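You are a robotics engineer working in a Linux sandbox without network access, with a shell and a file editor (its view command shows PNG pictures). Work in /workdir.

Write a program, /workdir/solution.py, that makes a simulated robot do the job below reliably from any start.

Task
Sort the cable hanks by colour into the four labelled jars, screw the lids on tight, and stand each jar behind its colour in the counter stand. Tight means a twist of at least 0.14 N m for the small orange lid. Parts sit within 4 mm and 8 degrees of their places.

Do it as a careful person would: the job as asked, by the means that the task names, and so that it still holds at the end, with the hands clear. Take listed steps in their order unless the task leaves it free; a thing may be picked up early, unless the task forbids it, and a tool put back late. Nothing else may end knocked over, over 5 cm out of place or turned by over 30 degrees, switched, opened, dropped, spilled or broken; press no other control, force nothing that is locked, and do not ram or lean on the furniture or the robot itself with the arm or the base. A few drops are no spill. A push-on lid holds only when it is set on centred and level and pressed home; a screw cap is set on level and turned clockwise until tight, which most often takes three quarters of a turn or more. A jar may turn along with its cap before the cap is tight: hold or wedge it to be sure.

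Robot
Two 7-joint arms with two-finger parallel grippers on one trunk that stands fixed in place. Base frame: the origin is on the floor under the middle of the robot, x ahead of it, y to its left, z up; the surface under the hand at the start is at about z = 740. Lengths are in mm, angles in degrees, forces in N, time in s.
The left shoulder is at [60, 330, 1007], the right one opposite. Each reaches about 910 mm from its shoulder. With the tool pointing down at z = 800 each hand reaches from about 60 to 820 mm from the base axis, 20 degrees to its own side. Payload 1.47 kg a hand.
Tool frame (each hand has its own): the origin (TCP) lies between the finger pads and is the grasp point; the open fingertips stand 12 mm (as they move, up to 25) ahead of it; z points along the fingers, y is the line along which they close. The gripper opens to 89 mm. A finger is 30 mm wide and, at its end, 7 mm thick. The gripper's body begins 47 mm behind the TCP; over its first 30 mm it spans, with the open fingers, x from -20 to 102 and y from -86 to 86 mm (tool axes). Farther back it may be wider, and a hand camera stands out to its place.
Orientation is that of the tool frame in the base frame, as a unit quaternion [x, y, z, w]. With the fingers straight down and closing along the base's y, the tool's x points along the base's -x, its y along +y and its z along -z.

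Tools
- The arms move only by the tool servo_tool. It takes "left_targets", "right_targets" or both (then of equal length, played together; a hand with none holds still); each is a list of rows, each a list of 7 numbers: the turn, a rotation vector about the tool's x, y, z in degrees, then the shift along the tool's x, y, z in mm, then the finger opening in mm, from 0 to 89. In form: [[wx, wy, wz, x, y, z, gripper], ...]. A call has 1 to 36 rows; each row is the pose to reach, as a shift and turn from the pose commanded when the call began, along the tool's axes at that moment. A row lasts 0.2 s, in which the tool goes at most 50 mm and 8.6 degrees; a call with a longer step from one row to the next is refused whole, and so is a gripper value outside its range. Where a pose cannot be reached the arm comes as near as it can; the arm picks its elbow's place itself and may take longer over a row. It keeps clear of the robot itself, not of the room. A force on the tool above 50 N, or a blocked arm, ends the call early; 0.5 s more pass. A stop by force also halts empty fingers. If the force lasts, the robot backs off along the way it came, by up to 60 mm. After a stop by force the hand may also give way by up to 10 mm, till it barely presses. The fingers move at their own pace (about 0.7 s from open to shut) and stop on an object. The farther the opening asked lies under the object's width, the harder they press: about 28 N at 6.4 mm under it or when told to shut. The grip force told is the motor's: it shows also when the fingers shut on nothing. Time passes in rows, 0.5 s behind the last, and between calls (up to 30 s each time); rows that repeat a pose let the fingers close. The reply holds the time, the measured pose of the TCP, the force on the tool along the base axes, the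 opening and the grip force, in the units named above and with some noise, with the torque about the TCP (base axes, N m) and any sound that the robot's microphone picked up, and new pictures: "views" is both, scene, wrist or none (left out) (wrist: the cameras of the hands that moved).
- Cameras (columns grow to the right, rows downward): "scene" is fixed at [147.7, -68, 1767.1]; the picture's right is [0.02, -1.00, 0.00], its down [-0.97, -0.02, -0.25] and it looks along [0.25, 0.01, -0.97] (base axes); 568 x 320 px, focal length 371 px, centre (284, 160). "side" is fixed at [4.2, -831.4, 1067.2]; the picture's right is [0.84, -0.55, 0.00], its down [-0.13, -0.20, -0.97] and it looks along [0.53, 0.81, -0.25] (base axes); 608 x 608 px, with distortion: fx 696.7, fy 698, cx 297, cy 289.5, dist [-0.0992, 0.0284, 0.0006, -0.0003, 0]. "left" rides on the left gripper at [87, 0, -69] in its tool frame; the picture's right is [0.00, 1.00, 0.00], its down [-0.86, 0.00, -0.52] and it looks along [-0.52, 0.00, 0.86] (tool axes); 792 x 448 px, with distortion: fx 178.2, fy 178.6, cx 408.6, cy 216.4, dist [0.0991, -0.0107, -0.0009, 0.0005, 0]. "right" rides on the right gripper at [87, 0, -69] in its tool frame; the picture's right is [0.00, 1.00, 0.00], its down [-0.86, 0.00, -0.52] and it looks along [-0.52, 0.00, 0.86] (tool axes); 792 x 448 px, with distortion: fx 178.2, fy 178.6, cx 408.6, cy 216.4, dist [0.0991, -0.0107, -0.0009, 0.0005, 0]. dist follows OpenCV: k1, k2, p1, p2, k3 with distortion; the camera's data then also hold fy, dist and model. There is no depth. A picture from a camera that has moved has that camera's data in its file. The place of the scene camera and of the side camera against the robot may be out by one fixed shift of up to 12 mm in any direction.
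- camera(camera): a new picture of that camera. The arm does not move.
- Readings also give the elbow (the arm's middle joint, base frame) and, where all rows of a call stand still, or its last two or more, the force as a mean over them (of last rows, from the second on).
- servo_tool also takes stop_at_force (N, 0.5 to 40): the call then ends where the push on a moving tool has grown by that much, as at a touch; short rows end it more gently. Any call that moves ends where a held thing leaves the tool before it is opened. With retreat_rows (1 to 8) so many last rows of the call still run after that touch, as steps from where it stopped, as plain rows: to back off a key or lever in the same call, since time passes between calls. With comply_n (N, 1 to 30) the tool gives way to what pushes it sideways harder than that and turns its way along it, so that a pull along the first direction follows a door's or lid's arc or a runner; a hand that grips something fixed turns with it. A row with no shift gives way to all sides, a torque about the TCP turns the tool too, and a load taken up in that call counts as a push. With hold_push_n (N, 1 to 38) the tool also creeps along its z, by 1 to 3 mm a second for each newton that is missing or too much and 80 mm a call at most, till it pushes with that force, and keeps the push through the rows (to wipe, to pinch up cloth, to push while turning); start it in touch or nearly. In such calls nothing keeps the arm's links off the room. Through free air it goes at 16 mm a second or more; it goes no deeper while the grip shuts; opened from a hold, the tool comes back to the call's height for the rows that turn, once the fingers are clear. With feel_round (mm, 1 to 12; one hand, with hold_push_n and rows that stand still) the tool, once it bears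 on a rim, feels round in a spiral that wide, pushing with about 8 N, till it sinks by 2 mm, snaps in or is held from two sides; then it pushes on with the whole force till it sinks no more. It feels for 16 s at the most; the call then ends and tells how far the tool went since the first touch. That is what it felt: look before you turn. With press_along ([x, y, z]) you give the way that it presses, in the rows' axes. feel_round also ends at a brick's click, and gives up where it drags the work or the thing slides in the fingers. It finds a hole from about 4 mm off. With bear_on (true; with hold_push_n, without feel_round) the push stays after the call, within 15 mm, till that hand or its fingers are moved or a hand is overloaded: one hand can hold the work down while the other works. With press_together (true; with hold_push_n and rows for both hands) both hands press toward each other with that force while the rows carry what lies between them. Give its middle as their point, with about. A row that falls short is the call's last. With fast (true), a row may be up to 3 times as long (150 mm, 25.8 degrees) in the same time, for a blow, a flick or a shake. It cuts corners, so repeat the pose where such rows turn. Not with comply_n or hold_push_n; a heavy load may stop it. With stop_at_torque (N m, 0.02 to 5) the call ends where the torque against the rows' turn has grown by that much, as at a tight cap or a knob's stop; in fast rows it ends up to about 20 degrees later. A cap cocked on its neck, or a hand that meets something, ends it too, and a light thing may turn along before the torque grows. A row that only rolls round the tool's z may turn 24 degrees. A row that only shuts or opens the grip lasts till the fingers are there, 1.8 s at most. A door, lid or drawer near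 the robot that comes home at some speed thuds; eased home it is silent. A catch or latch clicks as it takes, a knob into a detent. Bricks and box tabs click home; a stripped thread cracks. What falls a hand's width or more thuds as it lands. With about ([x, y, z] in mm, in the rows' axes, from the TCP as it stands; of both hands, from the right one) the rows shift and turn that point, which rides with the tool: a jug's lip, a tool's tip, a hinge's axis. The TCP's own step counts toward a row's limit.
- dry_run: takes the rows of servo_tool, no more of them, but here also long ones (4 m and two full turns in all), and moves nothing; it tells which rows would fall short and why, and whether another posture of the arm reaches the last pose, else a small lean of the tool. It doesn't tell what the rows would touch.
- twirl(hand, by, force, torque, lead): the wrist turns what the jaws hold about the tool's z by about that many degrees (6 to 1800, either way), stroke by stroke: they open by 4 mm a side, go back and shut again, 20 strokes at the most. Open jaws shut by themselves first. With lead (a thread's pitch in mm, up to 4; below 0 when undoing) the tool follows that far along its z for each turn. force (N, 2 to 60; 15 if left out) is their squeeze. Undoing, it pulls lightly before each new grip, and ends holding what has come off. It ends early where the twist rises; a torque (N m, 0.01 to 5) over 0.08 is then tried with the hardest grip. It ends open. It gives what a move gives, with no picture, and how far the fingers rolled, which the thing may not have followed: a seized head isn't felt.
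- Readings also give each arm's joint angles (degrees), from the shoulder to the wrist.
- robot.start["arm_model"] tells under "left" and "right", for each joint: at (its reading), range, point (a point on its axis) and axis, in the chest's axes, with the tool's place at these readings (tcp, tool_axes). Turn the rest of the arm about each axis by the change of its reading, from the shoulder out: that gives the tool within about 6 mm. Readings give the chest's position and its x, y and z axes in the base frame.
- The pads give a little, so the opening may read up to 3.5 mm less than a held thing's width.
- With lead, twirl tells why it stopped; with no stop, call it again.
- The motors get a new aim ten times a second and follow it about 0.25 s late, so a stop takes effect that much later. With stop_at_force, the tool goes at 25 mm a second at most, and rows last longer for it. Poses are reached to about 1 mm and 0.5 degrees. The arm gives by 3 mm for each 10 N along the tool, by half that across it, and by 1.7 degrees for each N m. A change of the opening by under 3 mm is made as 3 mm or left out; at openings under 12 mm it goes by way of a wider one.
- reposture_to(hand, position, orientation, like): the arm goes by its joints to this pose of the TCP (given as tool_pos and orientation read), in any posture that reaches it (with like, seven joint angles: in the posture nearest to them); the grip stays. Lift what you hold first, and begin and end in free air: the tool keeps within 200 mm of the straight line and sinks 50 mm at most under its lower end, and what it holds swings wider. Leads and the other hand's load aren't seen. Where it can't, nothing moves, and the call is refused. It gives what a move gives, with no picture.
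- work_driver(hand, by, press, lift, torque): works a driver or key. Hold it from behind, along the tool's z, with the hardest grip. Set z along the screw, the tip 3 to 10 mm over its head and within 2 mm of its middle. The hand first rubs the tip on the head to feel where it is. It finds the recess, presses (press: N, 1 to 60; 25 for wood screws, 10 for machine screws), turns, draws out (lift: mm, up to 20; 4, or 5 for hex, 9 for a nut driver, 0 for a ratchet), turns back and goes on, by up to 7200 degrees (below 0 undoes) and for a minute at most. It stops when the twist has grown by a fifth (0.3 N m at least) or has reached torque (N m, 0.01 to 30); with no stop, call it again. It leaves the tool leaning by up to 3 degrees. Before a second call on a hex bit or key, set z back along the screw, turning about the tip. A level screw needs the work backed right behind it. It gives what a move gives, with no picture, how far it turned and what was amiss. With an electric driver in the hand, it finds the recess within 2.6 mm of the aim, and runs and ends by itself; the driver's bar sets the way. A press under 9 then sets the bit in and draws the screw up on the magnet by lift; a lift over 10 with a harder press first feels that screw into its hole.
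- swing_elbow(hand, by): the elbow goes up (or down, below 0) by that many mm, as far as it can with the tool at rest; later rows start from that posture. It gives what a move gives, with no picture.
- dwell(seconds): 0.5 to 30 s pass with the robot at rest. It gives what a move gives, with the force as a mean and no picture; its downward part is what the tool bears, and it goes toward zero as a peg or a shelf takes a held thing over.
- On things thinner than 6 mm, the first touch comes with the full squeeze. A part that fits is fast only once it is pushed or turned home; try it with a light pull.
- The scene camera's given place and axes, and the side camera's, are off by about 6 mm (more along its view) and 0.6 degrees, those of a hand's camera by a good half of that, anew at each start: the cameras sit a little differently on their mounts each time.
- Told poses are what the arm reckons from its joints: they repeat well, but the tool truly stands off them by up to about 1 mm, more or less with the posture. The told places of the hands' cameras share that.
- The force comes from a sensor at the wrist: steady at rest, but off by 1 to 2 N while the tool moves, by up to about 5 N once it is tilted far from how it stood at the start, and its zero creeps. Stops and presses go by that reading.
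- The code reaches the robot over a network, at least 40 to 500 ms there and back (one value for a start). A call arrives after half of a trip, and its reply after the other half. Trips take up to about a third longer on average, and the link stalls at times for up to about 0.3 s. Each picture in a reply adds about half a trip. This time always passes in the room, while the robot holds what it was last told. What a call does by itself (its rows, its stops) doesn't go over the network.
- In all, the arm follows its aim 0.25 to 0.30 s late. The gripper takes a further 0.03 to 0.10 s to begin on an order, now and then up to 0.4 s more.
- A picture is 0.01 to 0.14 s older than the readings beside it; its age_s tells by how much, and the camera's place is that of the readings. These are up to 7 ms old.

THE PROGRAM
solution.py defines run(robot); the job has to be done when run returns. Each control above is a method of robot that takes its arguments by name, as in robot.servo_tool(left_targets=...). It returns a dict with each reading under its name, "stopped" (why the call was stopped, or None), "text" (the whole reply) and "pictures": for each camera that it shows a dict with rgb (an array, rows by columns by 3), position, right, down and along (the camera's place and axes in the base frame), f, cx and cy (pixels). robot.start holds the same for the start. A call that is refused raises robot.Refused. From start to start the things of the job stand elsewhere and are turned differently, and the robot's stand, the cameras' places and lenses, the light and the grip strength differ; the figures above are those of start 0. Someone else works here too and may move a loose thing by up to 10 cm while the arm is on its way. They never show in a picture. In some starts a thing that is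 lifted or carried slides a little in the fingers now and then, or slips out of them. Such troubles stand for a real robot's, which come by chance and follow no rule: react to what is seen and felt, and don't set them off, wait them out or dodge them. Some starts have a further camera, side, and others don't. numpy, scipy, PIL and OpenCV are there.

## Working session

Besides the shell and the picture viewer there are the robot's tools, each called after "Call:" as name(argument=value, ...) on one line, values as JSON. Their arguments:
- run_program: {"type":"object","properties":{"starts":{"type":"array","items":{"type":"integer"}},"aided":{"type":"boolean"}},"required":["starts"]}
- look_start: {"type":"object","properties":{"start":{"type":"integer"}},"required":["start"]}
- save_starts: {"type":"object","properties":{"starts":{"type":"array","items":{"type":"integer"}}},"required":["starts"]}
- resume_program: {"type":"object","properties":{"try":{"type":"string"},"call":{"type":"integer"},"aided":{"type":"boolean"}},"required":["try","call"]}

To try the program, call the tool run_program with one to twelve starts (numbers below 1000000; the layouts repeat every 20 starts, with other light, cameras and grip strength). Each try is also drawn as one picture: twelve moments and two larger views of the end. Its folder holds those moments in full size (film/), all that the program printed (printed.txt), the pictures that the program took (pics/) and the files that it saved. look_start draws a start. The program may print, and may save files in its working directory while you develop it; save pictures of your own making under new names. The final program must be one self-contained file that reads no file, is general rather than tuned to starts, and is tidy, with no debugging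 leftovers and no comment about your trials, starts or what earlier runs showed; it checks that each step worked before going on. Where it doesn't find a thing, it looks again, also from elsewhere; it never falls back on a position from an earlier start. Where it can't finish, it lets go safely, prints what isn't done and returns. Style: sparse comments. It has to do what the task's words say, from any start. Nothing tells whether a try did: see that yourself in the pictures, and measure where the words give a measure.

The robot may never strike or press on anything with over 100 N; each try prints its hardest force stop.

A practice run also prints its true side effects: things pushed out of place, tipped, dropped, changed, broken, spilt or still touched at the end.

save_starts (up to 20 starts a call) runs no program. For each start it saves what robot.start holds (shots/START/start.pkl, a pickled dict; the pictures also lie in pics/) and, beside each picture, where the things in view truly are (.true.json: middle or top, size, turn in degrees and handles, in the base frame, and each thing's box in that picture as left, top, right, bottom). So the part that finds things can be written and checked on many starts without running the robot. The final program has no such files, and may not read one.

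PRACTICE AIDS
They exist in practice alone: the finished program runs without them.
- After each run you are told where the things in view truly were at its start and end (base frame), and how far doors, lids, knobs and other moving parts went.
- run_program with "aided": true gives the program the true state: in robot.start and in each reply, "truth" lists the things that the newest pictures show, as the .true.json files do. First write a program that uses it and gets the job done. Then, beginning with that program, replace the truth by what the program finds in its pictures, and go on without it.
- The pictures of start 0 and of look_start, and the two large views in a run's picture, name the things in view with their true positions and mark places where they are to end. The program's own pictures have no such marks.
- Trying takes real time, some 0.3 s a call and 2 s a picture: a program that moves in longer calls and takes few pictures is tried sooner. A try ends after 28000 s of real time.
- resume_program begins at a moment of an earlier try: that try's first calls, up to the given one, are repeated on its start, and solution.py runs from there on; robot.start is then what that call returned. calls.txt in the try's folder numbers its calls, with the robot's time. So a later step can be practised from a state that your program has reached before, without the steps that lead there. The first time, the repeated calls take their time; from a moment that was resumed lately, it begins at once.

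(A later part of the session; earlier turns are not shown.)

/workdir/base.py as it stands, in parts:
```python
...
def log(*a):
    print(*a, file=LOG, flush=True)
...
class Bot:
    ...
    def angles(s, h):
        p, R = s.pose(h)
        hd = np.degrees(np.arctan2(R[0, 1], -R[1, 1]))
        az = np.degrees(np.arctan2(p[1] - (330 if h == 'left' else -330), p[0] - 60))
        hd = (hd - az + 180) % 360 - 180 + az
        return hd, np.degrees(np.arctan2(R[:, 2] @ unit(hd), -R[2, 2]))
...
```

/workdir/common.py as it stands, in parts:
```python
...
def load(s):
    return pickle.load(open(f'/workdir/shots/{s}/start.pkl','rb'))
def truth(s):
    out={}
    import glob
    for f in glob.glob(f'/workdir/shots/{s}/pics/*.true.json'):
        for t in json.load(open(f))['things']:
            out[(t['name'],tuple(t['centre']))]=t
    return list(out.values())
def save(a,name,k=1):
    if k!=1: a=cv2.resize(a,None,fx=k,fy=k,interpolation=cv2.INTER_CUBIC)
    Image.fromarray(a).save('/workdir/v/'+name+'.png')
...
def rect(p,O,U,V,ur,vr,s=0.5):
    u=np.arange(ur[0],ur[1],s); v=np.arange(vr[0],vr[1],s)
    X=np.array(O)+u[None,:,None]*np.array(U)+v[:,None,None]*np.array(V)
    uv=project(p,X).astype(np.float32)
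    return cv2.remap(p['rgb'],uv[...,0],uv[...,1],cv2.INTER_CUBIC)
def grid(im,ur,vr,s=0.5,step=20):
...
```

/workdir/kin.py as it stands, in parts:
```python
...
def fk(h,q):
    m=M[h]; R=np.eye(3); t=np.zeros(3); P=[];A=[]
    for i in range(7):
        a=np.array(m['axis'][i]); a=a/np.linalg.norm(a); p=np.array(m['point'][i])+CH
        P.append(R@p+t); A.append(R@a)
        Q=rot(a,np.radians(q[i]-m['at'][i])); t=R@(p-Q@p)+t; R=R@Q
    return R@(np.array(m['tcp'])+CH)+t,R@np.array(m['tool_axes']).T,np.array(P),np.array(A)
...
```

```bash
cd /workdir; head -3 runs/010_start101/log.txt | cut -c130-; head -5 runs/010_start107/log.txt | cut -c130-; cat runs/010_start102/calls.txt | cut -c1-400; python -c "
from common import *
for s in range(20):
    r=load(s); print(s,np.round(r['left_joint angles']).astype(int),np.round(r['left_tool_pos']),np.round(r['right_joint angles']).astype(int),np.round(r['right_tool_pos']))
for s in (102,103,104,112):
    r=pickle.load(open(f'runs/010_start{s}/survey.pkl','rb'))[0]; print(s,np.round(r['left_joint angles']).astype(int),np.round(r['left_tool_pos']),np.round(r['right_joint angles']).astype(int),np.round(r['right_tool_pos']), list(r['pictures']))
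print(load(0)['arm_model'])
"
```

```text
 88.8 0.0 ['the left upper arm leant on something, up to 103 N', 'hardest press of base, trunk or arm so far: 56 N', 'stops so far: 1', 'stopped (left hand): the arm was blocked (upper arm on something outside); the commanded pose is now the measured one']
 0.1 ['the left upper arm leant on something, up to 32 N', 'hardest press of base, trunk or arm so far: 56 N', 'stops so far: 1']

 88.8 0.0 ['the left upper arm leant on something, up to 66 N', 'hardest press of base, trunk or arm so far: 56 N', 'stops so far: 1', 'stopped (left hand): the arm was blocked (upper arm on something outside); the commanded pose is now the measured one']
.0 ['hardest press of base, trunk or arm so far: 56 N', 'stops so far: 1']
88.8 0.1 ['the left upper arm leant on something, up to 28 N', 'hardest press of base, trunk or arm so far: 56 N', 'stops so far: 2', 'stopped in row 3 (left hand): the arm was blocked (upper arm on something outside); the commanded pose is now the measured one']
.0 ['the left upper arm leant on something, up to 28 N', 'hardest press of base, trunk or arm so far: 56 N', 'stops so far: 2', 'stopped in row 3 (left hand): the arm was blocked (upper arm on something outside); the commanded pose is now the measured one']
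1 4.6 s reposture_to
2 6.5 s reposture_to
3 7.3 s servo_tool
4 10.5 s servo_tool
5 13.8 s servo_tool
6 16.9 s servo_tool
0 [  40  -12  -13  123   -3   68 -152] [ 436.  155. 1003.] [  78  -35  -44  120  -24   87 -139] [ 408. -219. 1074.]
1 [  18   21   22   82   -8   78 -140] [ 532.   -2. 1021.] [-61 -21  48 115  16  80 162] [ 471. -357. 1057.]
2 [  76  -37  -46  128  -26   81 -139] [ 402.  229. 1030.] [  46  -15   -7  115   -2   79 -141] [ 382.  -87. 1070.]
3 [  37  -24  -17  129   -7   74 -156] [ 404.  225. 1031.] [  59  -11  -29  119   -6   70 -148] [ 443. -135. 1013.]
4 [  60  -32  -32  118  -17   90 -148] [ 393.  245. 1103.] [  45  -15   -7  116   -2   79 -141] [ 381.  -88. 1065.]
5 [  40   -9  -12  120   -2   68 -151] [ 443.  132. 1003.] [  85  -24  -50  116  -19   80 -140] [ 433. -164. 1057.]
6 [  68  -20  -38  121  -12   74 -146] [ 430.  171. 1032.] [  55  -20  -16  115   -6   84 -140] [ 374. -117. 1095.]
7 [  33   -8    8  104    1   83 -139] [ 390.   40. 1093.] [-77 -21  66 114  20  76 162] [ 501. -342. 1032.]
8 [  38  -20  -16  125   -6   74 -155] [ 416.  203. 1034.] [  84  -27  -49  118  -21   81 -139] [ 428. -178. 1052.]
9 [  47  -13   -8  108   -2   85 -141] [ 384.   79. 1101.] [  69  -40  -57  127  -33   79 -154] [ 441. -351. 1004.]
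10 [  41   -8  -12  118   -2   70 -151] [ 446.  123. 1012.] [  90  -41  -61  123  -35   82 -138] [ 449. -250. 1013.]
11 [  22   -2    5  112    0   70 -153] [ 478.  120. 1007.] [  72  -19  -60  117  -17   74 -162] [ 492. -299. 1022.]
12 [  76  -42  -41  120  -26   94 -139] [ 387.  254. 1098.] [  28   -2    4  106    0   76 -148] [ 456.  -82. 1047.]
13 [  53  -10  -24  114   -4   76 -149] [ 443.  133. 1048.] [  77  -38  -42  117  -25   93 -139] [ 398. -238. 1104.]
14 [  30  -27  -13  125   -6   82 -160] [ 391.  246. 1069.] [ -64   32   90  105  -33   77 -146] [ 553. -248.  996.]
15 [  39  -16  -14  118   -4   78 -154] [ 427.  177. 1058.] [  89  -36  -63  123  -33   78 -140] [ 459. -246. 1002.]
16 [  37  -22  -15  118   -6   84 -156] [ 410.  216. 1090.] [  61  -21  -22  117   -8   83 -139] [ 373. -119. 1087.]
17 [  38  -21  -15  121   -5   79 -155] [ 416.  204. 1063.] [  86  -23  -51  115  -18   80 -140] [ 435. -160. 1058.]
18 [  61  -24  -23  120   -9   82 -138] [ 369.  133. 1076.] [  77  -39  -46  128  -27   82 -138] [ 400. -231. 1032.]
19 [  28   -6    2  112    0   74 -150] [ 450.  106. 1036.] [  74  -44  -39  120  -26   96 -140] [ 378. -268. 1104.]
102 [  72  -46  -51  122  -34   91 -149] [ 421.  340. 1057.] [  37   -7   -8  116   -1   70 -150] [ 447. -118. 1015.] ['scene', 'right', 'left', 'side']
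103 [  62  -30  -24  120  -12   88 -138] [ 356.  164. 1098.] [  46  -16   -8  113   -2   83 -142] [ 379.  -98. 1093.] ['scene', 'right', 'left', 'side']
104 [-58 -36  44 129  25  80 156] [ 414.  337. 1027.] [  38   -7    4  109    0   77 -138] [ 390.  -30. 1058.] ['scene', 'right', 'left', 'side']
112 [  60  -33  -32  119  -17   90 -148] [ 391.  246. 1102.] [  43  -14   -5  112   -1   82 -141] [ 383.  -79. 1084.] ['scene', 'right', 'left', 'side']
{'left': {'at': [39.56, -11.95, -13.42, 123.31, -2.96, 68.36, -152.43], 'range': [[-175.0, 175.0], [-116.0, 118.0], [-175.0, 175.0], [-3.0, 181.0], [-175.0, 175.0], [-95.0, 178.0], [-175.0, 175.0]], 'point': [[60.0, 330.0, 0.0], [60.0, 330.0, 0.0], [13.2, 368.6, 286.7], [59.5, 346.2, 297.2], [369.0, 189.5, 242.8], [369.0, 189.5, 242.8], [436.4, 154.4, 145.7]], 'axis': [[0.0, 0.0, -1.0], [0.6368, 0.771, 0.0], [0.1596, -0.1318, -0.9783], [0.4444, 0.8945, -0.048], [-0.8243, 0.4293, 0.369], [0.4619, 0.8869, 0.0], [0.0002, -0.0001, 1.0]], 'slides': [False, False, False, False, False, False, False], 'tcp': [436.4, 154.4, -4.0], 'tool_axes': [[-1.0, -0.001, 0.0002], [-0.001, 1.0, 0.0001], [-0.0002, 0.0001, -1.0]]}, 'right': {'at': [78.09, -34.89, -44.28, 119.95, -23.61, 86.83, -139.21], 'range': [[-175.0, 175.0], [-116.0, 118.0], [-175.0, 175.0], [-3.0, 181.0], [-175.0, 175.0], [-95.0, 178.0], [-175.0, 175.0]], 'point': [[60.0, -330.0, 0.0], [60.0, -330.0, 0.0], [25.4, -494.0, 240.3], [67.6, -471.4, 261.8], [349.7, -268.9, 314.0], [349.7, -268.9, 314.0], [407.3, -219.2, 217.1]], 'axis': [[0.0, 0.0, 1.0], [-0.9785, 0.2064, 0.0], [-0.1181, -0.5597, 0.8203], [-0.5823, 0.7081, 0.3994], [0.7559, 0.6524, -0.0546], [-0.6534, 0.757, -0.0005], [0.0008, 0.0, -1.0]], 'slides': [False, False, False, False, False, False, False], 'tcp': [407.5, -219.2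, 67.3], 'tool_axes': [[-1.0, -0.0002, -0.0008], [-0.0002, 1.0, 0.0], [0.0008, 0.0, -1.0]]}}
```

View /workdir/runs/010_start101/film.png

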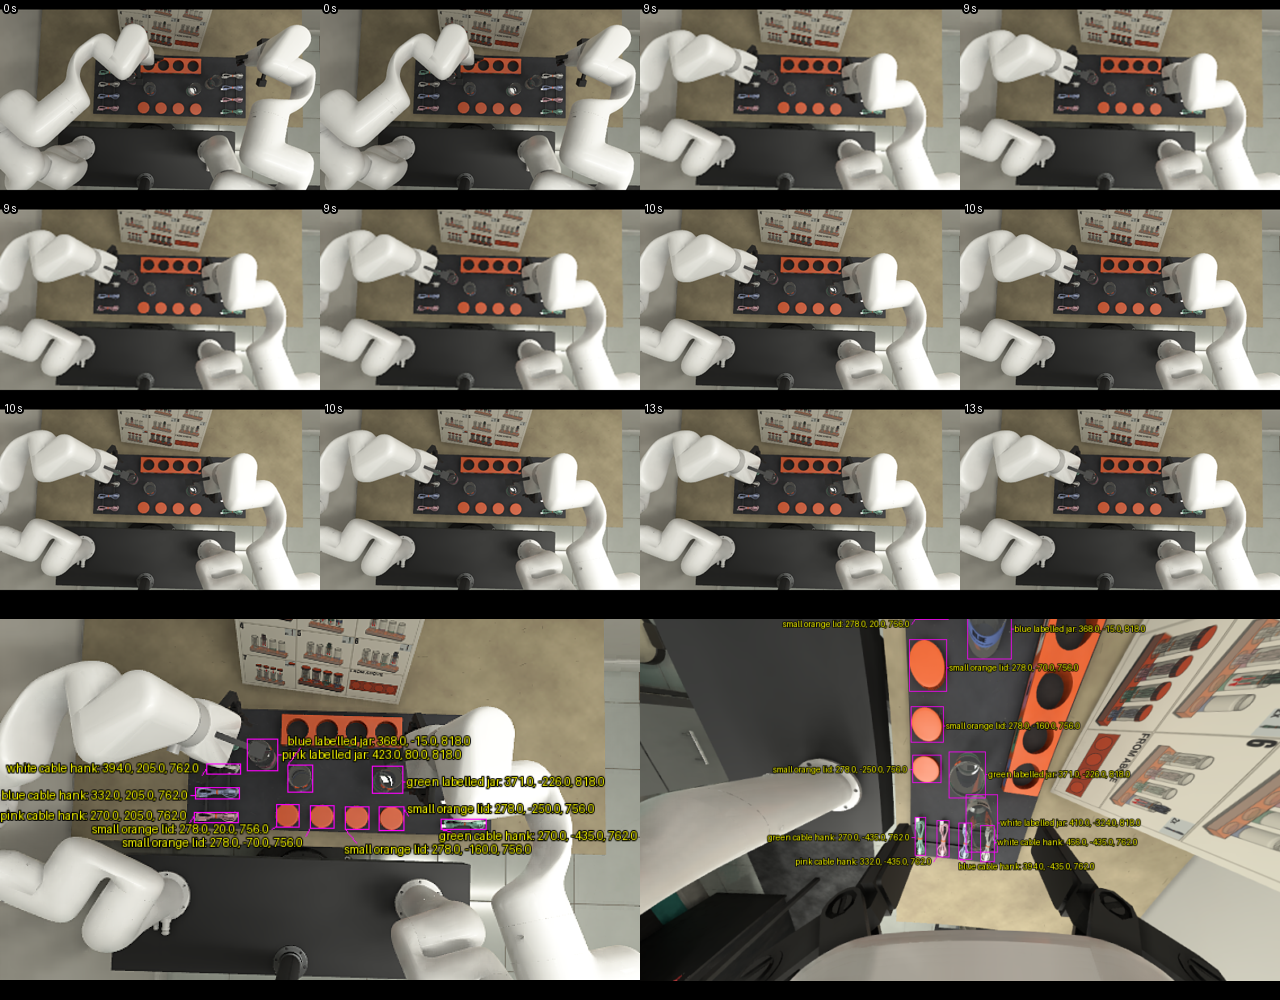

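```bash
cd /workdir; cat > t1.py <<'E'
from kin import *
print(np.round(fk('left',[-61, 70, 121, 123, -48, 88, -39])[2]))
print(np.round(fk('left',[-74, 85, 129, 132, -53, 106, -32])[2]))
ims=[]
for s in (1,9,4,12):
    p=load(s)['pictures']
    im=rect(p['scene'],[0,0,740],[0,-1,0],[-1,0,0],(-950,750),(-1100,200),2.5)
    ims.append(grid(im,(-950,750),(-1100,200),2.5,100))
save(np.vstack([np.hstack(ims[:2]),np.hstack(ims[2:])]),'a')
E
python t1.py
```

```text
[[  60.  330. 1007.]
 [  60.  330. 1007.]
 [ 194.  571. 1107.]
 [ 228.  541. 1133.]
 [ 392.  253. 1251.]
 [ 392.  253. 1251.]
 [ 411.  156. 1177.]]
[[  60.  330. 1007.]
 [  60.  330. 1007.]
 [ 140.  611. 1033.]
 [ 179.  597. 1065.]
 [ 356.  351. 1243.]
 [ 356.  351. 1243.]
 [ 382.  265. 1158.]]
```

View /workdir/v/a.png

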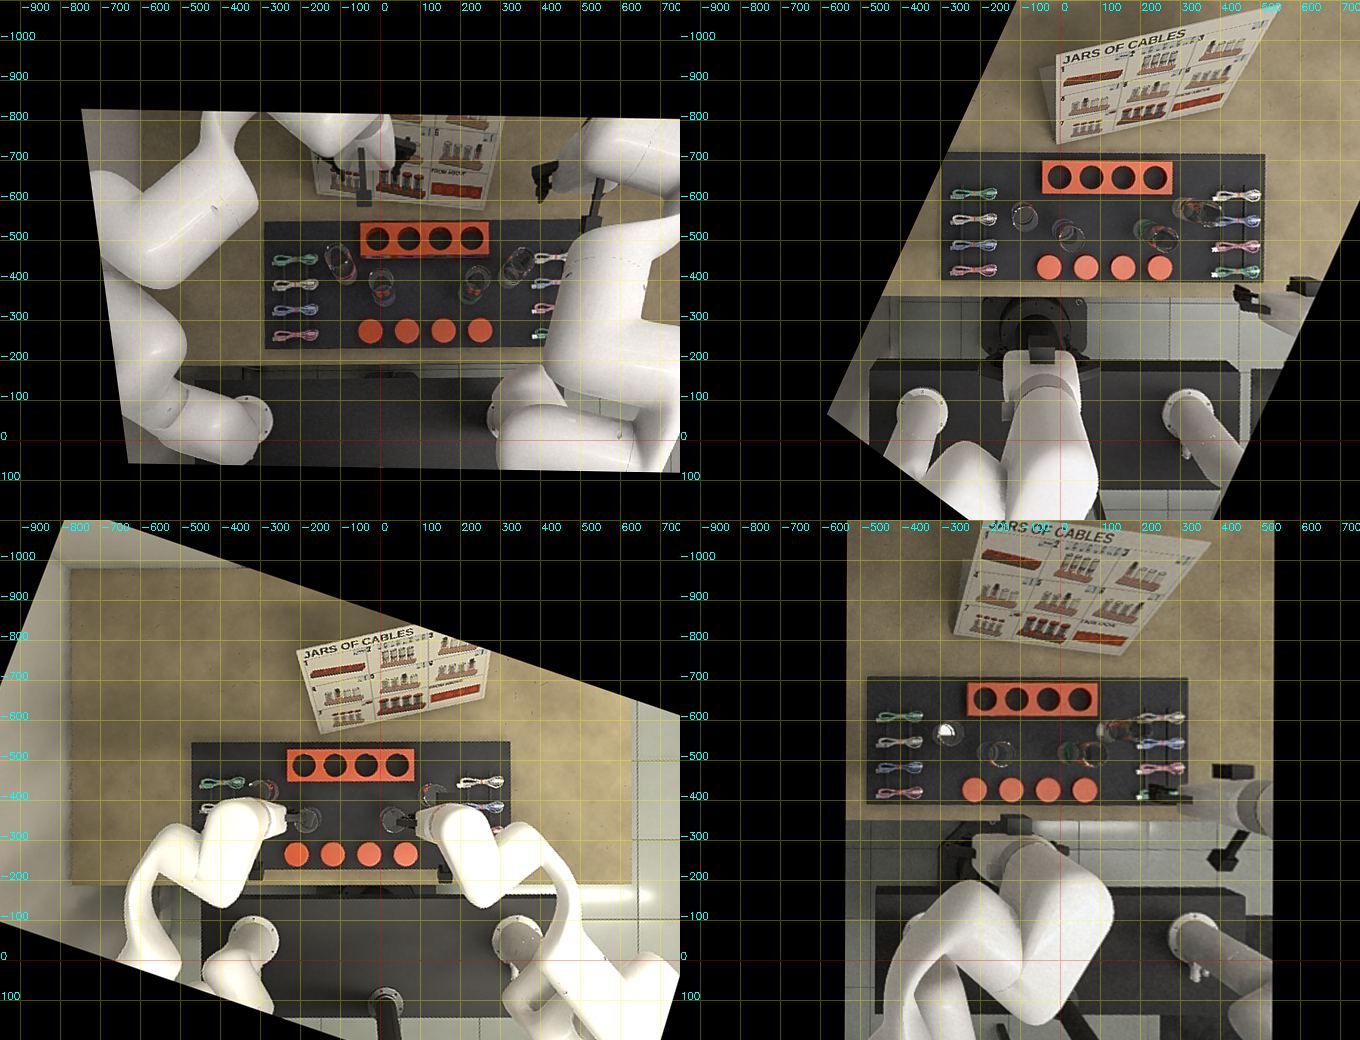

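```bash
cd /workdir; cat > t1.py <<'E'
from common import *
S=pickle.load(open('runs/010_start103/survey.pkl','rb')); S2=pickle.load(open('runs/010_start112/survey.pkl','rb'))
ims=[S[1]['pictures']['right']['rgb'],S[2]['pictures']['right']['rgb'],S[3]['pictures']['right']['rgb'],S[4]['pictures']['right']['rgb'],S2[2]['pictures']['left']['rgb'],S2[4]['pictures']['left']['rgb']]
save(np.vstack([np.hstack(ims[i:i+2]) for i in (0,2,4)]),'a')
E
python t1.py
```

```text
(no output)
```

View /workdir/v/a.png

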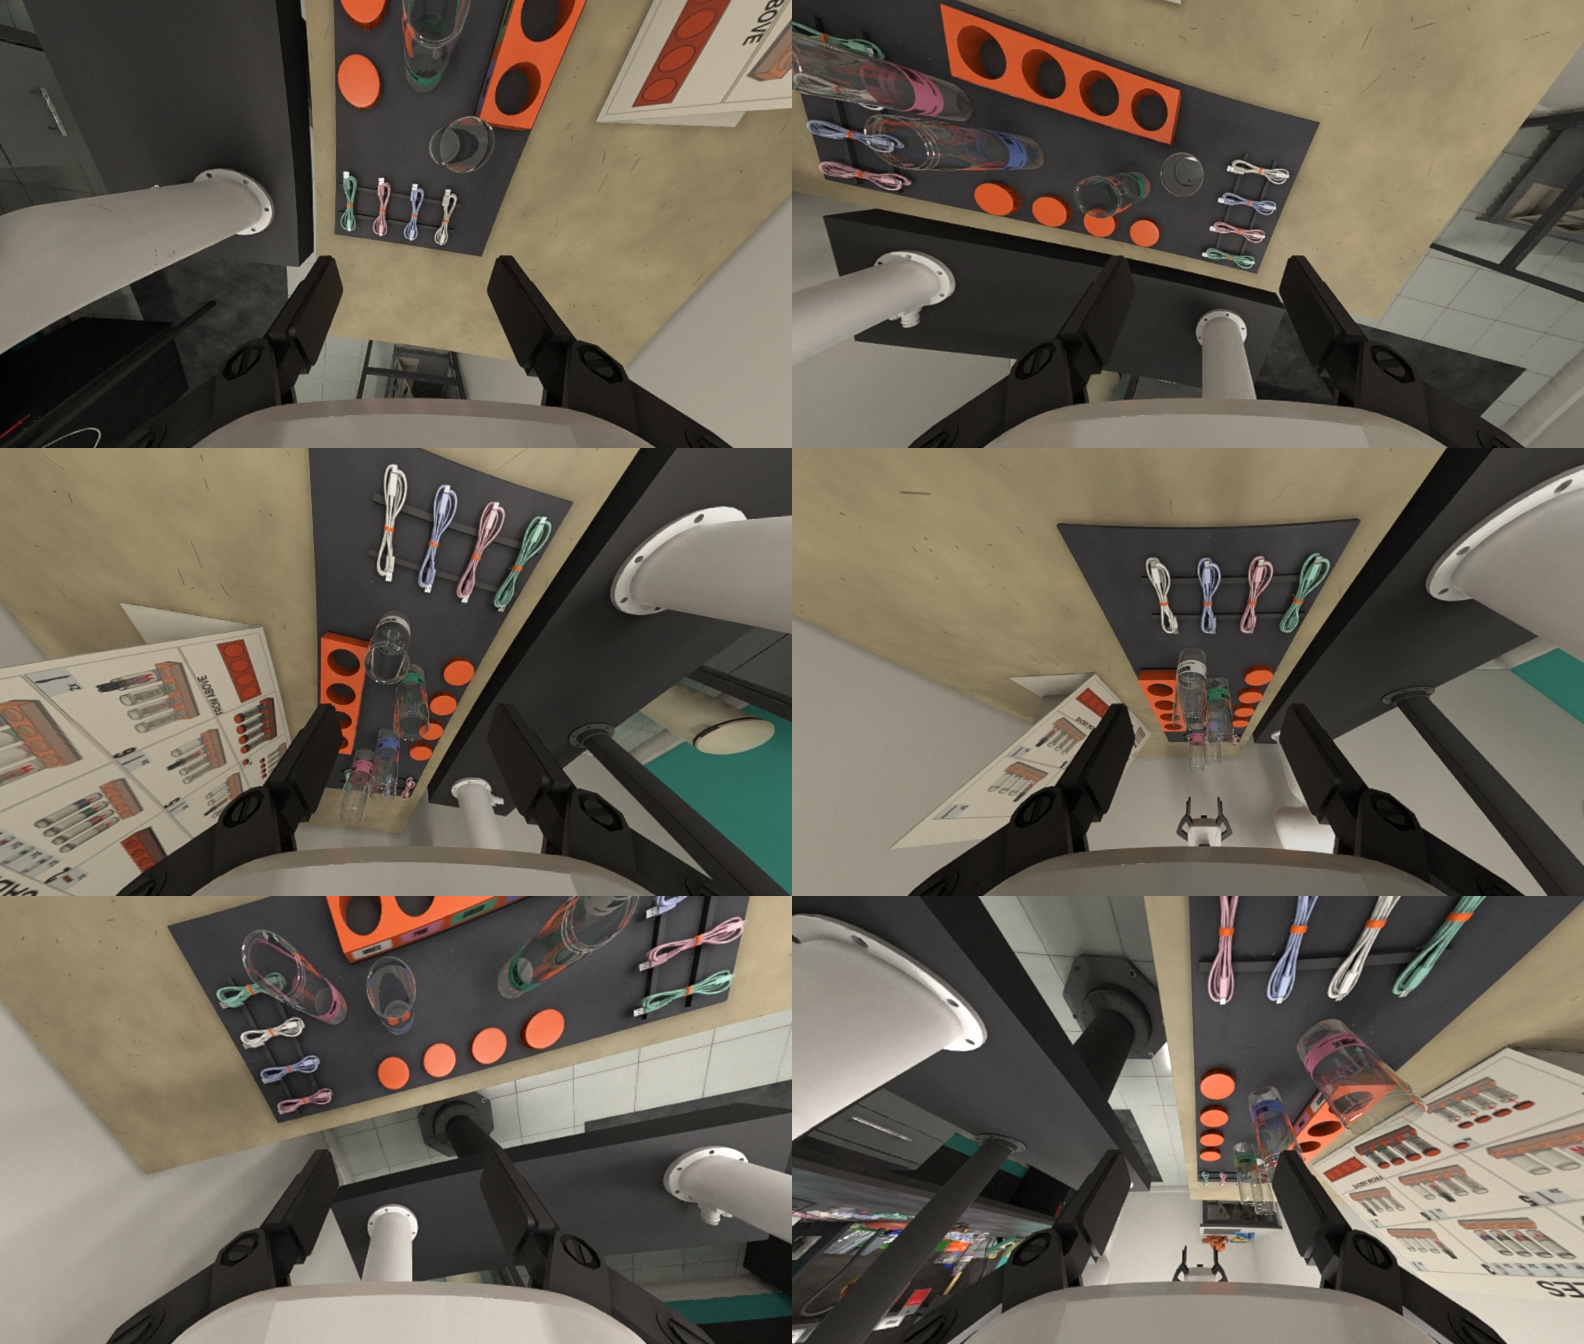

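```bash
cd /workdir; mkdir -p src; cat > src/p1.py <<'E'
"""Sort cable hanks into their jars, screw the lids on and stand the jars in the counter stand.

A pose is (x, y, z, heading, tilt): the hand's camera side faces the heading, and the fingers
are swung from straight down toward the heading by the tilt.
"""
from dataclasses import dataclass

import cv2
import numpy as np
from scipy.optimize import least_squares
from scipy.spatial.transform import Rotation

COLOURS = ('white', 'pink', 'green', 'blue')
HANKS_PER_JAR = 2
MAT = 748.0
JAR_RADIUS, JAR_RIM = 27.5, MAT + 140
LID_RADIUS, LID_HEIGHT = 29.5, 16.0
CAPPED_TOP = JAR_RIM + 3
HANK_LENGTH = 113.0
STAND_HALF, STAND_TOP = np.array([39.0, 155.0]), MAT + 34
HOLE_RADIUS, HOLE_PITCH = 29.0, 76.0
BENCH_HALF_WIDTH = 700.0
TRAVEL = JAR_RIM + 100
HOME_JOINTS = (0, -42, 0, 138, 0, 83, 0)


class Trouble(Exception):
    """A step did not go as intended."""


def unit(heading):
    angle = np.radians(heading)
    return np.stack([np.cos(angle), np.sin(angle)], -1)


def bearing(vector):
    return np.degrees(np.arctan2(vector[..., 1], vector[..., 0]))


def wrap(angle, around=0.0):
    return (angle - around + 180) % 360 - 180 + around


def length(vector):
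    return np.linalg.norm(vector, axis=-1)


def grid(*axes):
    return np.stack(np.meshgrid(*axes, indexing='ij'), -1).reshape(-1, len(axes)).astype(float)


def make_pose(xy, z, heading, tilt=0.0):
    xy = np.asarray(xy, float)
    return np.stack(np.broadcast_arrays(xy[..., 0], xy[..., 1], z, heading, tilt), -1)


def at_height(pose, z):
    return make_pose(pose[..., :2], z, pose[..., 3], pose[..., 4])


def tool_axes(pose):
    (ch, sh), (ct, st) = np.moveaxis(unit(pose[..., 3]), -1, 0), np.moveaxis(unit(pose[..., 4]), -1, 0)
    columns = [(ch * ct, sh * ct, st), (sh, -ch, 0 * ch), (ch * st, sh * st, -ct)]
    return np.stack([np.stack(column, -1) for column in columns], -1)


def hand_outline(opening):
    """Points on the outside of the gripper and its camera, in the tool frame."""
    tip, knee_y, knee_z = (np.interp(opening, (25, 59, 89), values)
                           for values in ((25, 20, 12), (63, 76, 86), (-45, -55, -70)))
    pad = opening / 2
    finger = [(pad + 7, tip), (pad + 10, tip - 20), (pad + 13, tip - 40),
              ((pad + 13 + knee_y) / 2, (tip - 40 + knee_z) / 2), (knee_y, knee_z)]
    half = [(x, y, z) for x in (-15, 0, 15) for y, z in finger]
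    half += [(x, y, z) for x in (-20, 33) for y, z in ((15, -47), (52, -60), (52, -110), (25, -150))]
    half += [(-55, 17, -82), (-55, 17, -120), (60, 12, -95), (77, 15, -77), (100, 15, -65), (110, 15, -85)]
    return np.vstack([half, np.multiply(half, (1, -1, 1))])


@dataclass
class Hank:
    colour: str
    centre: np.ndarray
    heading: float


class World:
    """What is known of the bench."""

    def __init__(self):
        self.stand = None
        self.holes, self.jars = {}, {}
        self.lids, self.hanks = [], []
        self.filled = dict.fromkeys(COLOURS, 0)
        self.capped, self.placed = set(), set()

    def posts(self, but=None):
        """Loose things as upright cylinders (x, y, radius, top), leaving out the thing at `but`."""
        things = [(xy, [(*xy, LID_RADIUS, CAPPED_TOP + 3)]) for xy in self.jars.values()]
        things += [(xy, [(*xy, LID_RADIUS, MAT + LID_HEIGHT)]) for xy in self.lids]
        things += [(h.centre[:2], [(*h.centre[:2] + s * unit(h.heading), 14, h.centre[2] + 7)
                                   for s in (-44, -22, 0, 22, 44)]) for h in self.hanks]
        kept = [post for xy, posts in things if but is None or length(xy - but[:2]) > 10 for post in posts]
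        return np.array(kept).reshape(-1, 4)

    def clearance(self, points, posts):
        """Distance from points to the posts, the stand, the board behind it and the bench's sides."""
        offset, z = points[..., :2] - self.stand, points[..., 2]
        beside = np.abs(offset) - STAND_HALF
        stand = length(np.maximum(np.concatenate([beside, z[..., None] - STAND_TOP], -1), 0))
        board = np.maximum(75 + 0.3 * (z - MAT) - offset[..., 0], np.abs(offset[..., 1]) - 300)
        gap = np.minimum.reduce([stand, board, BENCH_HALF_WIDTH - np.abs(offset[..., 1])])
        for x, y, radius, top in posts:
            out = np.hypot(points[..., 0] - x, points[..., 1] - y) - radius
            gap = np.minimum(gap, np.hypot(np.maximum(out, 0), np.maximum(z - top, 0)))
        return gap


class Rig:
    """The robot, with its latest readings."""

    def __init__(self, robot):
        self.robot, self.state, self.world = robot, robot.start, World()
        self.arms = [Arm(self, 'left'), Arm(self, 'right')]
        self.arms[0].other, self.arms[1].other = self.arms[::-1]

    def call(self, name, **arguments):
        try:
            self.state = getattr(self.robot, name)(**arguments)
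        except self.robot.Refused as refusal:
            raise Trouble(f'{name} refused: {refusal}')
        return self.state['stopped']


class Arm:
    LINK_RADII = np.array([70, 70, 65, 60, 52, 42])

    def __init__(self, rig, name):
        self.rig, self.name, self.other = rig, name, None
        self.side = 1 if name == 'left' else -1
        self.opening = 89.0
        model, chest = rig.state['arm_model'][name], np.array(rig.state['chest position'])
        self.zero, self.limits = np.array(model['at']), np.array(model['range'])
        self.limits[3], self.limits[5] = (25, 178), (5, 150)
        self.points, self.tcp = np.array(model['point']) + chest, np.array(model['tcp']) + chest
        self.axes = np.array(model['axis']) / length(np.array(model['axis']))[:, None]
        self.frame = np.array(model['tool_axes']).T
        self.shoulder = self.points[0, :2]

    def read(self, key):
        return np.array(self.rig.state[f'{self.name}_{key}'], float)

    @property
    def rotation(self):
        return Rotation.from_quat(self.read('orientation')).as_matrix()

    @property
    def pose(self):
        position, axes = self.read('tool_pos'), self.rotation
        heading = wrap(bearing(axes[:, 1]) + 90, self.radial(position))
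        return np.array([*position, heading, np.degrees(np.arctan2(axes[:2, 2] @ unit(heading), -axes[2, 2]))])

    def radial(self, place):
        return bearing(place[..., :2] - self.shoulder)

    def chain(self, joints):
        """Tool position and axes, and each joint's point and axis, for rows of joint angles."""
        turn, shift = np.tile(np.eye(3), (len(joints), 1, 1)), np.zeros((len(joints), 3))
        points, axes = [], []
        for point, axis, angle in zip(self.points, self.axes, (joints - self.zero).T):
            points.append(turn @ point + shift)
            axes.append(turn @ axis)
            turn = turn @ Rotation.from_rotvec(np.outer(angle, axis), degrees=True).as_matrix()
            shift = points[-1] - turn @ point
        return turn @ self.tcp + shift, turn @ self.frame, np.stack(points, 1), np.stack(axes, 1)

    def follow(self, joints, poses, rounds=3):
        """The joint angles that the servo reaches next, its miss, and points along the links."""
        wanted = tool_axes(poses)
        for _ in range(rounds):
            tcp, frame, points, axes = self.chain(joints)
            spin = Rotation.from_matrix(wanted @ frame.transpose(0, 2, 1)).as_rotvec()
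            error = np.hstack([poses[:, :3] - tcp, 200 * spin])
            jacobian = np.concatenate([np.cross(axes, tcp[:, None] - points), 200 * axes], 2)
            normal = jacobian.transpose(0, 2, 1) @ jacobian + 25 * np.eye(6)
            step = (jacobian @ np.linalg.solve(normal, error[..., None]))[..., 0]
            joints = joints + np.degrees(step / np.maximum(1, np.abs(step).max(1, keepdims=True) / 0.4))
        return joints, length(error), self.links(points)

    @staticmethod
    def links(points):
        upper, elbow, wrist, flange = (points[:, i] for i in (2, 3, 5, 6))
        return np.stack([upper, elbow, (2 * elbow + wrist) / 3, (elbow + 2 * wrist) / 3, wrist, flange], 1)

    def spheres(self):
        tcp, frame, points, _ = self.chain(self.read('joint angles')[None])
        hand = tcp + np.array([(0, 0, -10), (0, 0, -75), (90, 0, -80)]) @ frame[0].T
        return np.vstack([self.links(points)[0], hand]), np.r_[self.LINK_RADII, 60, 90, 30]

    def rate(self, paths, opening, but=None):
        """Scores paths from here by their room to obstacles and joint limits; -inf if unfit."""
        world, outline = self.rig.world, hand_outline(opening)
        posts = world.posts(but)
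        bases = [(*arm.shoulder, 65, arm.points[0, 2] + 60) for arm in (self, self.other)]
        centres, sizes = self.other.spheres()
        radii = np.r_[self.LINK_RADII, np.zeros(len(outline))]
        joints = np.tile(self.read('joint angles'), (len(paths), 1))
        paths = np.concatenate([np.tile(self.pose, (len(paths), 1, 1)), paths], 1)
        room, slack, effort = np.full(len(paths), 25.0), np.full(len(paths), 35.0), np.zeros(len(paths))
        live = np.arange(len(paths))
        for leg in range(1, paths.shape[1]):
            first, change = paths[:, leg - 1], paths[:, leg] - paths[:, leg - 1]
            span = np.maximum(length(change[:, :3]) / 50, length(change[:, 3:]) / 12)
            effort += span
            for part in np.linspace(0, 1, int(span.max()) + 2)[1:]:
                poses = first[live] + part * change[live]
                joints[live], miss, links = self.follow(joints[live], poses)
                body = np.concatenate([links, poses[:, None, :3] + outline @ tool_axes(poses).transpose(0, 2, 1)], 1)
                gap = world.clearance(body, posts)
                gap = np.minimum(gap, (length(body[:, :, None] - centres) - sizes).min(2))
                gap[:, 3:] = np.minimum(gap[:, 3:], world.clearance(body[:, 3:], bases))
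                gap = np.minimum(gap - radii, 10 * (body[..., 2] - radii - MAT + 1))
                inside = np.minimum(joints[live] - self.limits[:, 0], self.limits[:, 1] - joints[live]).min(1)
                room[live] = np.minimum(room[live], gap.min(1))
                slack[live] = np.minimum(slack[live], np.where(miss < 3, inside, 0))
                live = live[(room[live] > 2) & (slack[live] > 5)]
                if not len(live):
                    return np.full(len(paths), -np.inf)
        scores = np.full(len(paths), -np.inf)
        scores[live] = (np.log(room / 25, where=room > 0, out=room) + np.log(np.maximum(slack, 1) / 35) - effort / 60)[live]
        return scores

    def routes(self, goals, height=TRAVEL):
        """Paths that rise, swing round the shoulder and go down to each list of goals."""
        goals = np.array(goals, float)
        goals[..., 3] += (wrap(goals[:, 0, 3], self.radial(goals[:, 0])) - goals[:, 0, 3])[:, None]
        start = self.pose
        up = np.tile(at_height(start, max(start[2], height)), (len(goals), 1))
        over = at_height(goals[:, 0], np.maximum(goals[:, 0, 2], height))
        middle = (up + over) / 2
        reach = (length(up[:, :2] - self.shoulder) + length(over[:, :2] - self.shoulder)) / 2
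        middle[:, :2] = self.shoulder + reach[:, None] * unit((self.radial(up) + self.radial(over)) / 2)
        return np.concatenate([np.stack([up, middle, over], 1), goals], 1)

    def plan(self, goals, opening, but=None, height=TRAVEL, cost=0.0):
        """The best of several lists of goals, as (score, index, path)."""
        paths = self.routes(goals, height)
        scores = self.rate(paths, opening, but) - cost
        best = int(np.argmax(scores))
        return scores[best], best, paths[best]

    def servo(self, rows, **options):
        return self.rig.call('servo_tool', **{f'{self.name}_targets': np.asarray(rows, float).tolist()}, **options)

    def go(self, *path, opening=None, step=45.0, **options):
        """Moves through poses. Returns why it stopped, if a stop was asked for."""
        if opening is not None:
            self.opening = opening
        poses = [self.pose]
        for goal in path:
            change = goal - poses[-1]
            rows = max(length(change[:3]) / step, length(change[3:]) / 7.5)
            if rows > 0.1 or goal is path[-1]:
                poses += list(np.linspace(poses[-1], goal, int(rows) + 2)[1:])
        for first in range(1, len(poses), 36):
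            part, axes = np.array(poses[first:first + 36]), self.rotation
            turns = Rotation.from_matrix(axes.T @ tool_axes(part)).as_rotvec(degrees=True)
            shifts = (part[:, :3] - self.read('tool_pos')) @ axes
            stopped = self.servo(np.c_[turns, shifts, np.full(len(part), self.opening)], **options)
            if stopped and options:
                return stopped
            miss = self.pose - part[-1]
            if stopped or length(miss[:3]) > 8 or max(abs(wrap(miss[3])), abs(miss[4])) > 4:
                raise Trouble(stopped or f'the {self.name} arm fell short')
        return None

    def fingers(self, opening):
        self.opening = opening
        self.servo([[0, 0, 0, 0, 0, 0, opening]])
        return float(self.read('gripper_width'))

    def rest_pose(self):
        return make_pose((330, self.rig.world.stand[1] + self.side * 410), TRAVEL + 50, 0.0)

    def unwind(self):
        """Goes to the rest pose by the joints, into the plain elbow-up posture."""
        goal = self.rest_pose()
        joints = self.follow(np.array([HOME_JOINTS], float), goal[None], 25)[0][0]
        stopped = self.rig.call('reposture_to', hand=self.name, position=goal[:3].tolist(), like=joints.tolist(),
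                                orientation=Rotation.from_matrix(tool_axes(goal)).as_quat().tolist())
        if stopped:
            raise Trouble(stopped)

    def rest(self):
        goal = self.rest_pose()
        if length(self.pose - goal) > 10:
            score, _, path = self.plan([[goal]], 89, but=self.pose, height=TRAVEL + 20)
            self.go(*(path if np.isfinite(score) else path[:1]))
        if length(self.pose - goal) > 10 or np.abs(self.read('joint angles')[[2, 4]]).max() > 40:
            self.unwind()
E
cat > fake.py <<'E'
"""kinematic stand-in for planning tests"""
import sys,time
from common import load,truth
exec(open('/workdir/src/p1.py').read())
class FR:
    class Refused(Exception): pass
    def __init__(s,n): s.start=load(n)
def setq(arm,q):
    t,R,P,A=arm.chain(np.array([q]))
    st=arm.rig.state; st[arm.name+'_joint angles']=q; st[arm.name+'_tool_pos']=t[0]; st[arm.name+'_orientation']=Rotation.from_matrix(R[0]).as_quat()
def fgo(arm,*path,opening=None,**k):
    q=arm.read('joint angles')[None]; p=arm.pose; n=0
    for g in path:
        c=g-p; m=int(max(length(c[:3])/45,length(c[3:])/7.5))+1
        for x in np.linspace(p,g,m+1)[1:]: q=arm.follow(q,x[None])[0]
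        p=g; n+=m
    setq(arm,q[0]); arm.rig.t+=n*.2+.8
def funwind(arm):
    setq(arm,arm.follow(np.array([HOME_JOINTS],float),arm.rest_pose()[None],25)[0][0]); arm.rig.t+=4; arm.rig.unw+=1
Arm.go=fgo; Arm.unwind=funwind
def world(n):
    rig=Rig(FR(n)); rig.t=0; rig.unw=0; w=rig.world; T=truth(n)
    w.hanks=[Hank(t['name'].split()[0],np.array(t['centre']),t['yaw']) for t in T if 'hank' in t['name']]
    w.lids=[np.array(t['centre'][:2]) for t in T if 'lid' in t['name']]
    w.jars={t['name'].split()[0]:np.array(t['centre'][:2]) for t in T if 'jar' in t['name']}
    w.stand=np.mean([h.centre[:2] for h in w.hanks],0)+[136,0]
    w.holes={c:w.stand+[0,114-76*i] for i,c in enumerate(COLOURS)}
    for a in rig.arms: a.unwind()
    return rig
E
cat > t2.py <<'E'
from fake import *
for n in (1,4,7,12,0):
    rig=world(n); w=rig.world; t0=time.time(); print('layout',n,w.stand,len(w.hanks),[a.read('joint angles').round().tolist() for a in rig.arms])
    for arm in rig.arms:
        for h in sorted([h for h in w.hanks if (h.centre[1]-w.stand[1])*arm.side>0],key=lambda h:h.centre[0]):
            c=grid((0,180),(-35,-25)); hd=h.heading+c[:,0]
            g=make_pose(h.centre[:2]+44*unit(hd),h.centre[2]+16,hd,c[:,1])
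            s,i,p=arm.plan(g[:,None],48,but=h.centre,cost=c[:,1]/50)
            arm.go(*p); q1=arm.read('joint angles').round().astype(int).tolist(); arm.go(at_height(p[-1],1025)); w.hanks=[k for k in w.hanks if k is not h]
            hd=np.arange(-180,180,15.); j=w.jars[h.colour]
            g=make_pose(j-14*unit(hd),917,hd,c[i,1]+90)
            s2,i2,p2=arm.plan(g[:,None],48,height=1025)
            arm.go(*p2); q2=arm.read('joint angles').round().astype(int).tolist(); arm.go(at_height(p2[-1],1000))
            print(' ',arm.name,h.colour,round(s,2),p[-1][3:],q1,'|',round(s2,2),p2[-1][3:],int(arm.radial(j)),q2)
        arm.rest()
    print(rig.t,rig.unw,time.time()-t0)
E
python t2.py
```

```text
layout 1 [ 499. -115.] 8 [[2.0, -41.0, 4.0, 140.0, 3.0, 81.0, 4.0], [-6.0, -32.0, -23.0, 132.0, -12.0, 78.0, -24.0]]
  left pink -0.46 [-86. -35.] [27, 9, 25, 144, -26, 61, -14] | -inf [-180.   55.] -34 [31, 44, -13, 71, 26, 120, -162]
  left blue -1.28 [ 94. -35.] [-4, -7, 3, 165, 64, 40, 36] | -inf [-180.   55.] -48 [42, 42, -15, 74, 35, 115, -154]
  left white -0.6 [ 94. -35.] [11, 3, -12, 153, 62, 41, 38] | -inf [-180.   55.] -61 [45, 80, 45, 6, 0, 119, -104]
  left green -inf [ 94. -35.] [54, 104, 83, -99, -46, 119, 61] | -inf [-180.   55.] -60 [42, 81, 52, 9, -4, 125, -111]
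  right green -0.17 [-86. -35.] [-21, 7, -29, 147, 27, 60, 15] | -inf [180.  55.] 18 [138, -46, -113, 101, -13, 110, -141]
  right pink -0.61 [-86. -25.] [-19, 6, -20, 146, 27, 50, 26] | -inf [180.  65.] 48 [28, 78, 16, 17, 29, 136, -128]
  right blue -1.19 [-86. -35.] [-50, 19, 13, 130, 26, 59, 30] | -inf [180.  55.] 45 [14, 40, 23, 81, 17, 107, -144]
  right white 0.17 [-86. -35.] [-40, 26, 7, 119, 28, 61, 34] | -inf [180.  55.] 0 [-4, 30, 6, 92, -1, 113, -177]
183.59999999999994 4 1.0697166919708252
layout 4 [499.  85.] 8 [[-6.0, -34.0, -20.0, 134.0, -11.0, 79.0, -20.0], [0.0, -42.0, 1.0, 141.0, 0.0, 81.0, 1.0]]
  left pink -0.4 [ 94. -35.] [-22, 0, -27, 155, 30, 55, 21] | -inf [-180.   55.] -5 [141, -55, -115, 82, -22, 122, -146]
  left blue -1.07 [ 94. -25.] [-17, 0, -19, 153, 31, 45, 33] | -inf [-180.   65.] -25 [145, -60, -110, 92, -12, 117, -130]
  left white -0.56 [ 94. -35.] [-9, 15, -27, 137, 43, 59, 26] | -inf [-180.   55.] -50 [32, 78, 15, 12, 25, 131, -128]
  left green -1.29 [ 94. -35.] [-24, 21, -8, 127, 40, 58, 33] | -inf [-180.   55.] -48 [28, 41, 7, 75, 25, 111, -147]
  right green -0.74 [ 94. -35.] [27, 3, 25, 152, -29, 56, -19] | -inf [180.  55.] 45 [40, 39, -15, 79, 32, 114, -157]
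  right pink -0.56 [ 94. -25.] [33, 2, 6, 150, -29, 46, -31] | -inf [180.  65.] 58 [30, 69, 38, 37, 11, 112, -110]
  right blue -inf [ 94. -35.] [-15, 26, 55, 133, -52, 70, -17] | -inf [180.  55.] 59 [35, 78, 51, 19, -3, 121, -115]
  right white -0.42 [-86. -35.] [-130, -29, 120, 134, 68, 68, 28] | -inf [180.  55.] 31 [-23, 79, 88, 74, -30, 122, -114]
169.2 3 1.1355721950531006
layout 7 [ 649. -115.] 8 [[2.0, -41.0, 4.0, 140.0, 3.0, 81.0, 4.0], [-6.0, -32.0, -23.0, 132.0, -12.0, 78.0, -24.0]]
  left pink -0.15 [ 94. -35.] [-10, 7, 8, 148, 60, 40, 40] | -inf [-180.   55.] -25 [15, 78, 31, 6, -2, 145, -139]
  left blue -inf [ 94. -35.] [49, 109, 78, -94, -39, 120, 65] | -inf [-180.   55.] -36 [15, 71, 43, 28, -4, 130, -129]
  left white -inf [ 94. -35.] [42, 105, 78, -81, -41, 115, 68] | -inf [-180.   55.] -51 [34, 78, 49, 13, -8, 116, -101]
  left green -inf [ 94. -35.] [33, 104, 75, -66, -38, 111, 72] | -inf [-180.   55.] -50 [21, 70, 54, 38, -6, 112, -106]
  right green -0.03 [-86. -35.] [-15, 23, -22, 124, 38, 65, 23] | -inf [180.  55.] 12 [6, 76, 19, 12, -4, 146, -163]
  right pink -inf [ 94. -35.] [3, 150, -14, -93, -34, 124, -99] | -inf [180.  55.] 38 [23, 76, 35, 11, -1, 134, -125]
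  right blue -inf [ 94. -35.] [11, 142, -2, -80, -38, 118, -100] | -inf [180.  55.] 34 [16, 74, 39, 21, -3, 134, -133]
  right white -0.64 [-86. -35.] [-33, 47, 9, 84, 25, 70, 48] | -inf [180.  55.] 1 [1, 77, 23, 7, -16, 151, -170]
173.19999999999996 4 0.6676054000854492
layout 12 [649.  85.] 8 [[-6.0, -34.0, -20.0, 134.0, -11.0, 79.0, -20.0], [0.0, -42.0, 1.0, 141.0, 0.0, 81.0, 1.0]]
  left pink 0.05 [ 94. -35.] [-16, 17, -18, 133, 42, 59, 29] | -inf [-180.   55.] -3 [0, 60, 6, 40, -1, 134, -173]
  left blue -inf [ 94. -35.] [-25, 24, -4, 122, 40, 58, 36] | -inf [-180.   55.] -17 [5, 65, 20, 35, 0, 135, -157]
  left white -1.1 [ 94. -35.] [-30, 31, 4, 110, 35, 59, 44] | -inf [-180.   55.] -40 [18, 71, 46, 28, -4, 124, -118]
  left green -inf [ 94. -35.] [-34, 41, 12, 96, 29, 61, 52] | -inf [-180.   55.] -37 [22, 78, 47, 11, -8, 138, -128]
  right green -0.04 [-86. -35.] [-11, 10, 3, 143, 49, 47, 37] | -inf [180.  55.] 34 [16, 74, 37, 21, -2, 134, -134]
  right pink -1.04 [ 94. -25.] [-10, 26, 39, 123, -47, 59, -32] | -inf [180.  65.] 51 [33, 79, 48, 12, -4, 124, -105]
  right blue -inf [ 94. -35.] [38, 129, 6, -63, -43, 124, -81] | -inf [180.  55.] 48 [23, 68, 44, 35, -2, 117, -115]
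  right white -1.3 [-86. -35.] [-19, 37, 15, 103, 33, 53, 56] | -inf [180.  55.] 23 [8, 73, 36, 21, -6, 139, -140]
172.99999999999997 4 1.0111064910888672
layout 0 [549. -65.] 8 [[-1.0, -42.0, -2.0, 141.0, -1.0, 81.0, -2.0], [-6.0, -36.0, -17.0, 136.0, -10.0, 79.0, -18.0]]
  left pink -0.48 [-86. -25.] [22, 1, 13, 152, -27, 47, -29] | -inf [-180.   65.] -25 [16, 71, -3, 27, 26, 144, -155]
  left blue -inf [ 94. -35.] [-28, 3, 17, 154, 54, 44, 36] | -inf [-180.   55.] -39 [21, 47, 8, 66, 20, 117, -150]
  left white -0.65 [ 94. -35.] [-16, 11, 6, 142, 52, 45, 40] | -inf [-180.   55.] -55 [37, 79, 46, 11, -3, 123, -108]
  left green -inf [ 94. -35.] [39, 103, 80, -86, -47, 120, 59] | -inf [-180.   55.] -54 [34, 79, 52, 14, -6, 127, -115]
  right green -0.18 [-86. -35.] [-18, 6, -20, 148, 33, 57, 22] | -inf [180.  55.] 24 [41, 41, -36, 81, 26, 120, -179]
  right pink -inf [ 94. -35.] [30, 3, -14, 153, -51, 45, -35] | -inf [180.  55.] 48 [29, 66, 7, 29, 28, 125, -134]
  right blue -inf [ 94. -35.] [-9, 148, -37, -99, -21, 135, -86] | -inf [180.  55.] 45 [30, 85, 21, -3, 19, 141, -129]
  right white -inf [ 94. -35.] [13, 20, -1, 129, -49, 49, -43] | -inf [180.  55.] 9 [11, 45, -8, 68, 9, 123, -177]
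158.79999999999998 4 0.8275210857391357
```

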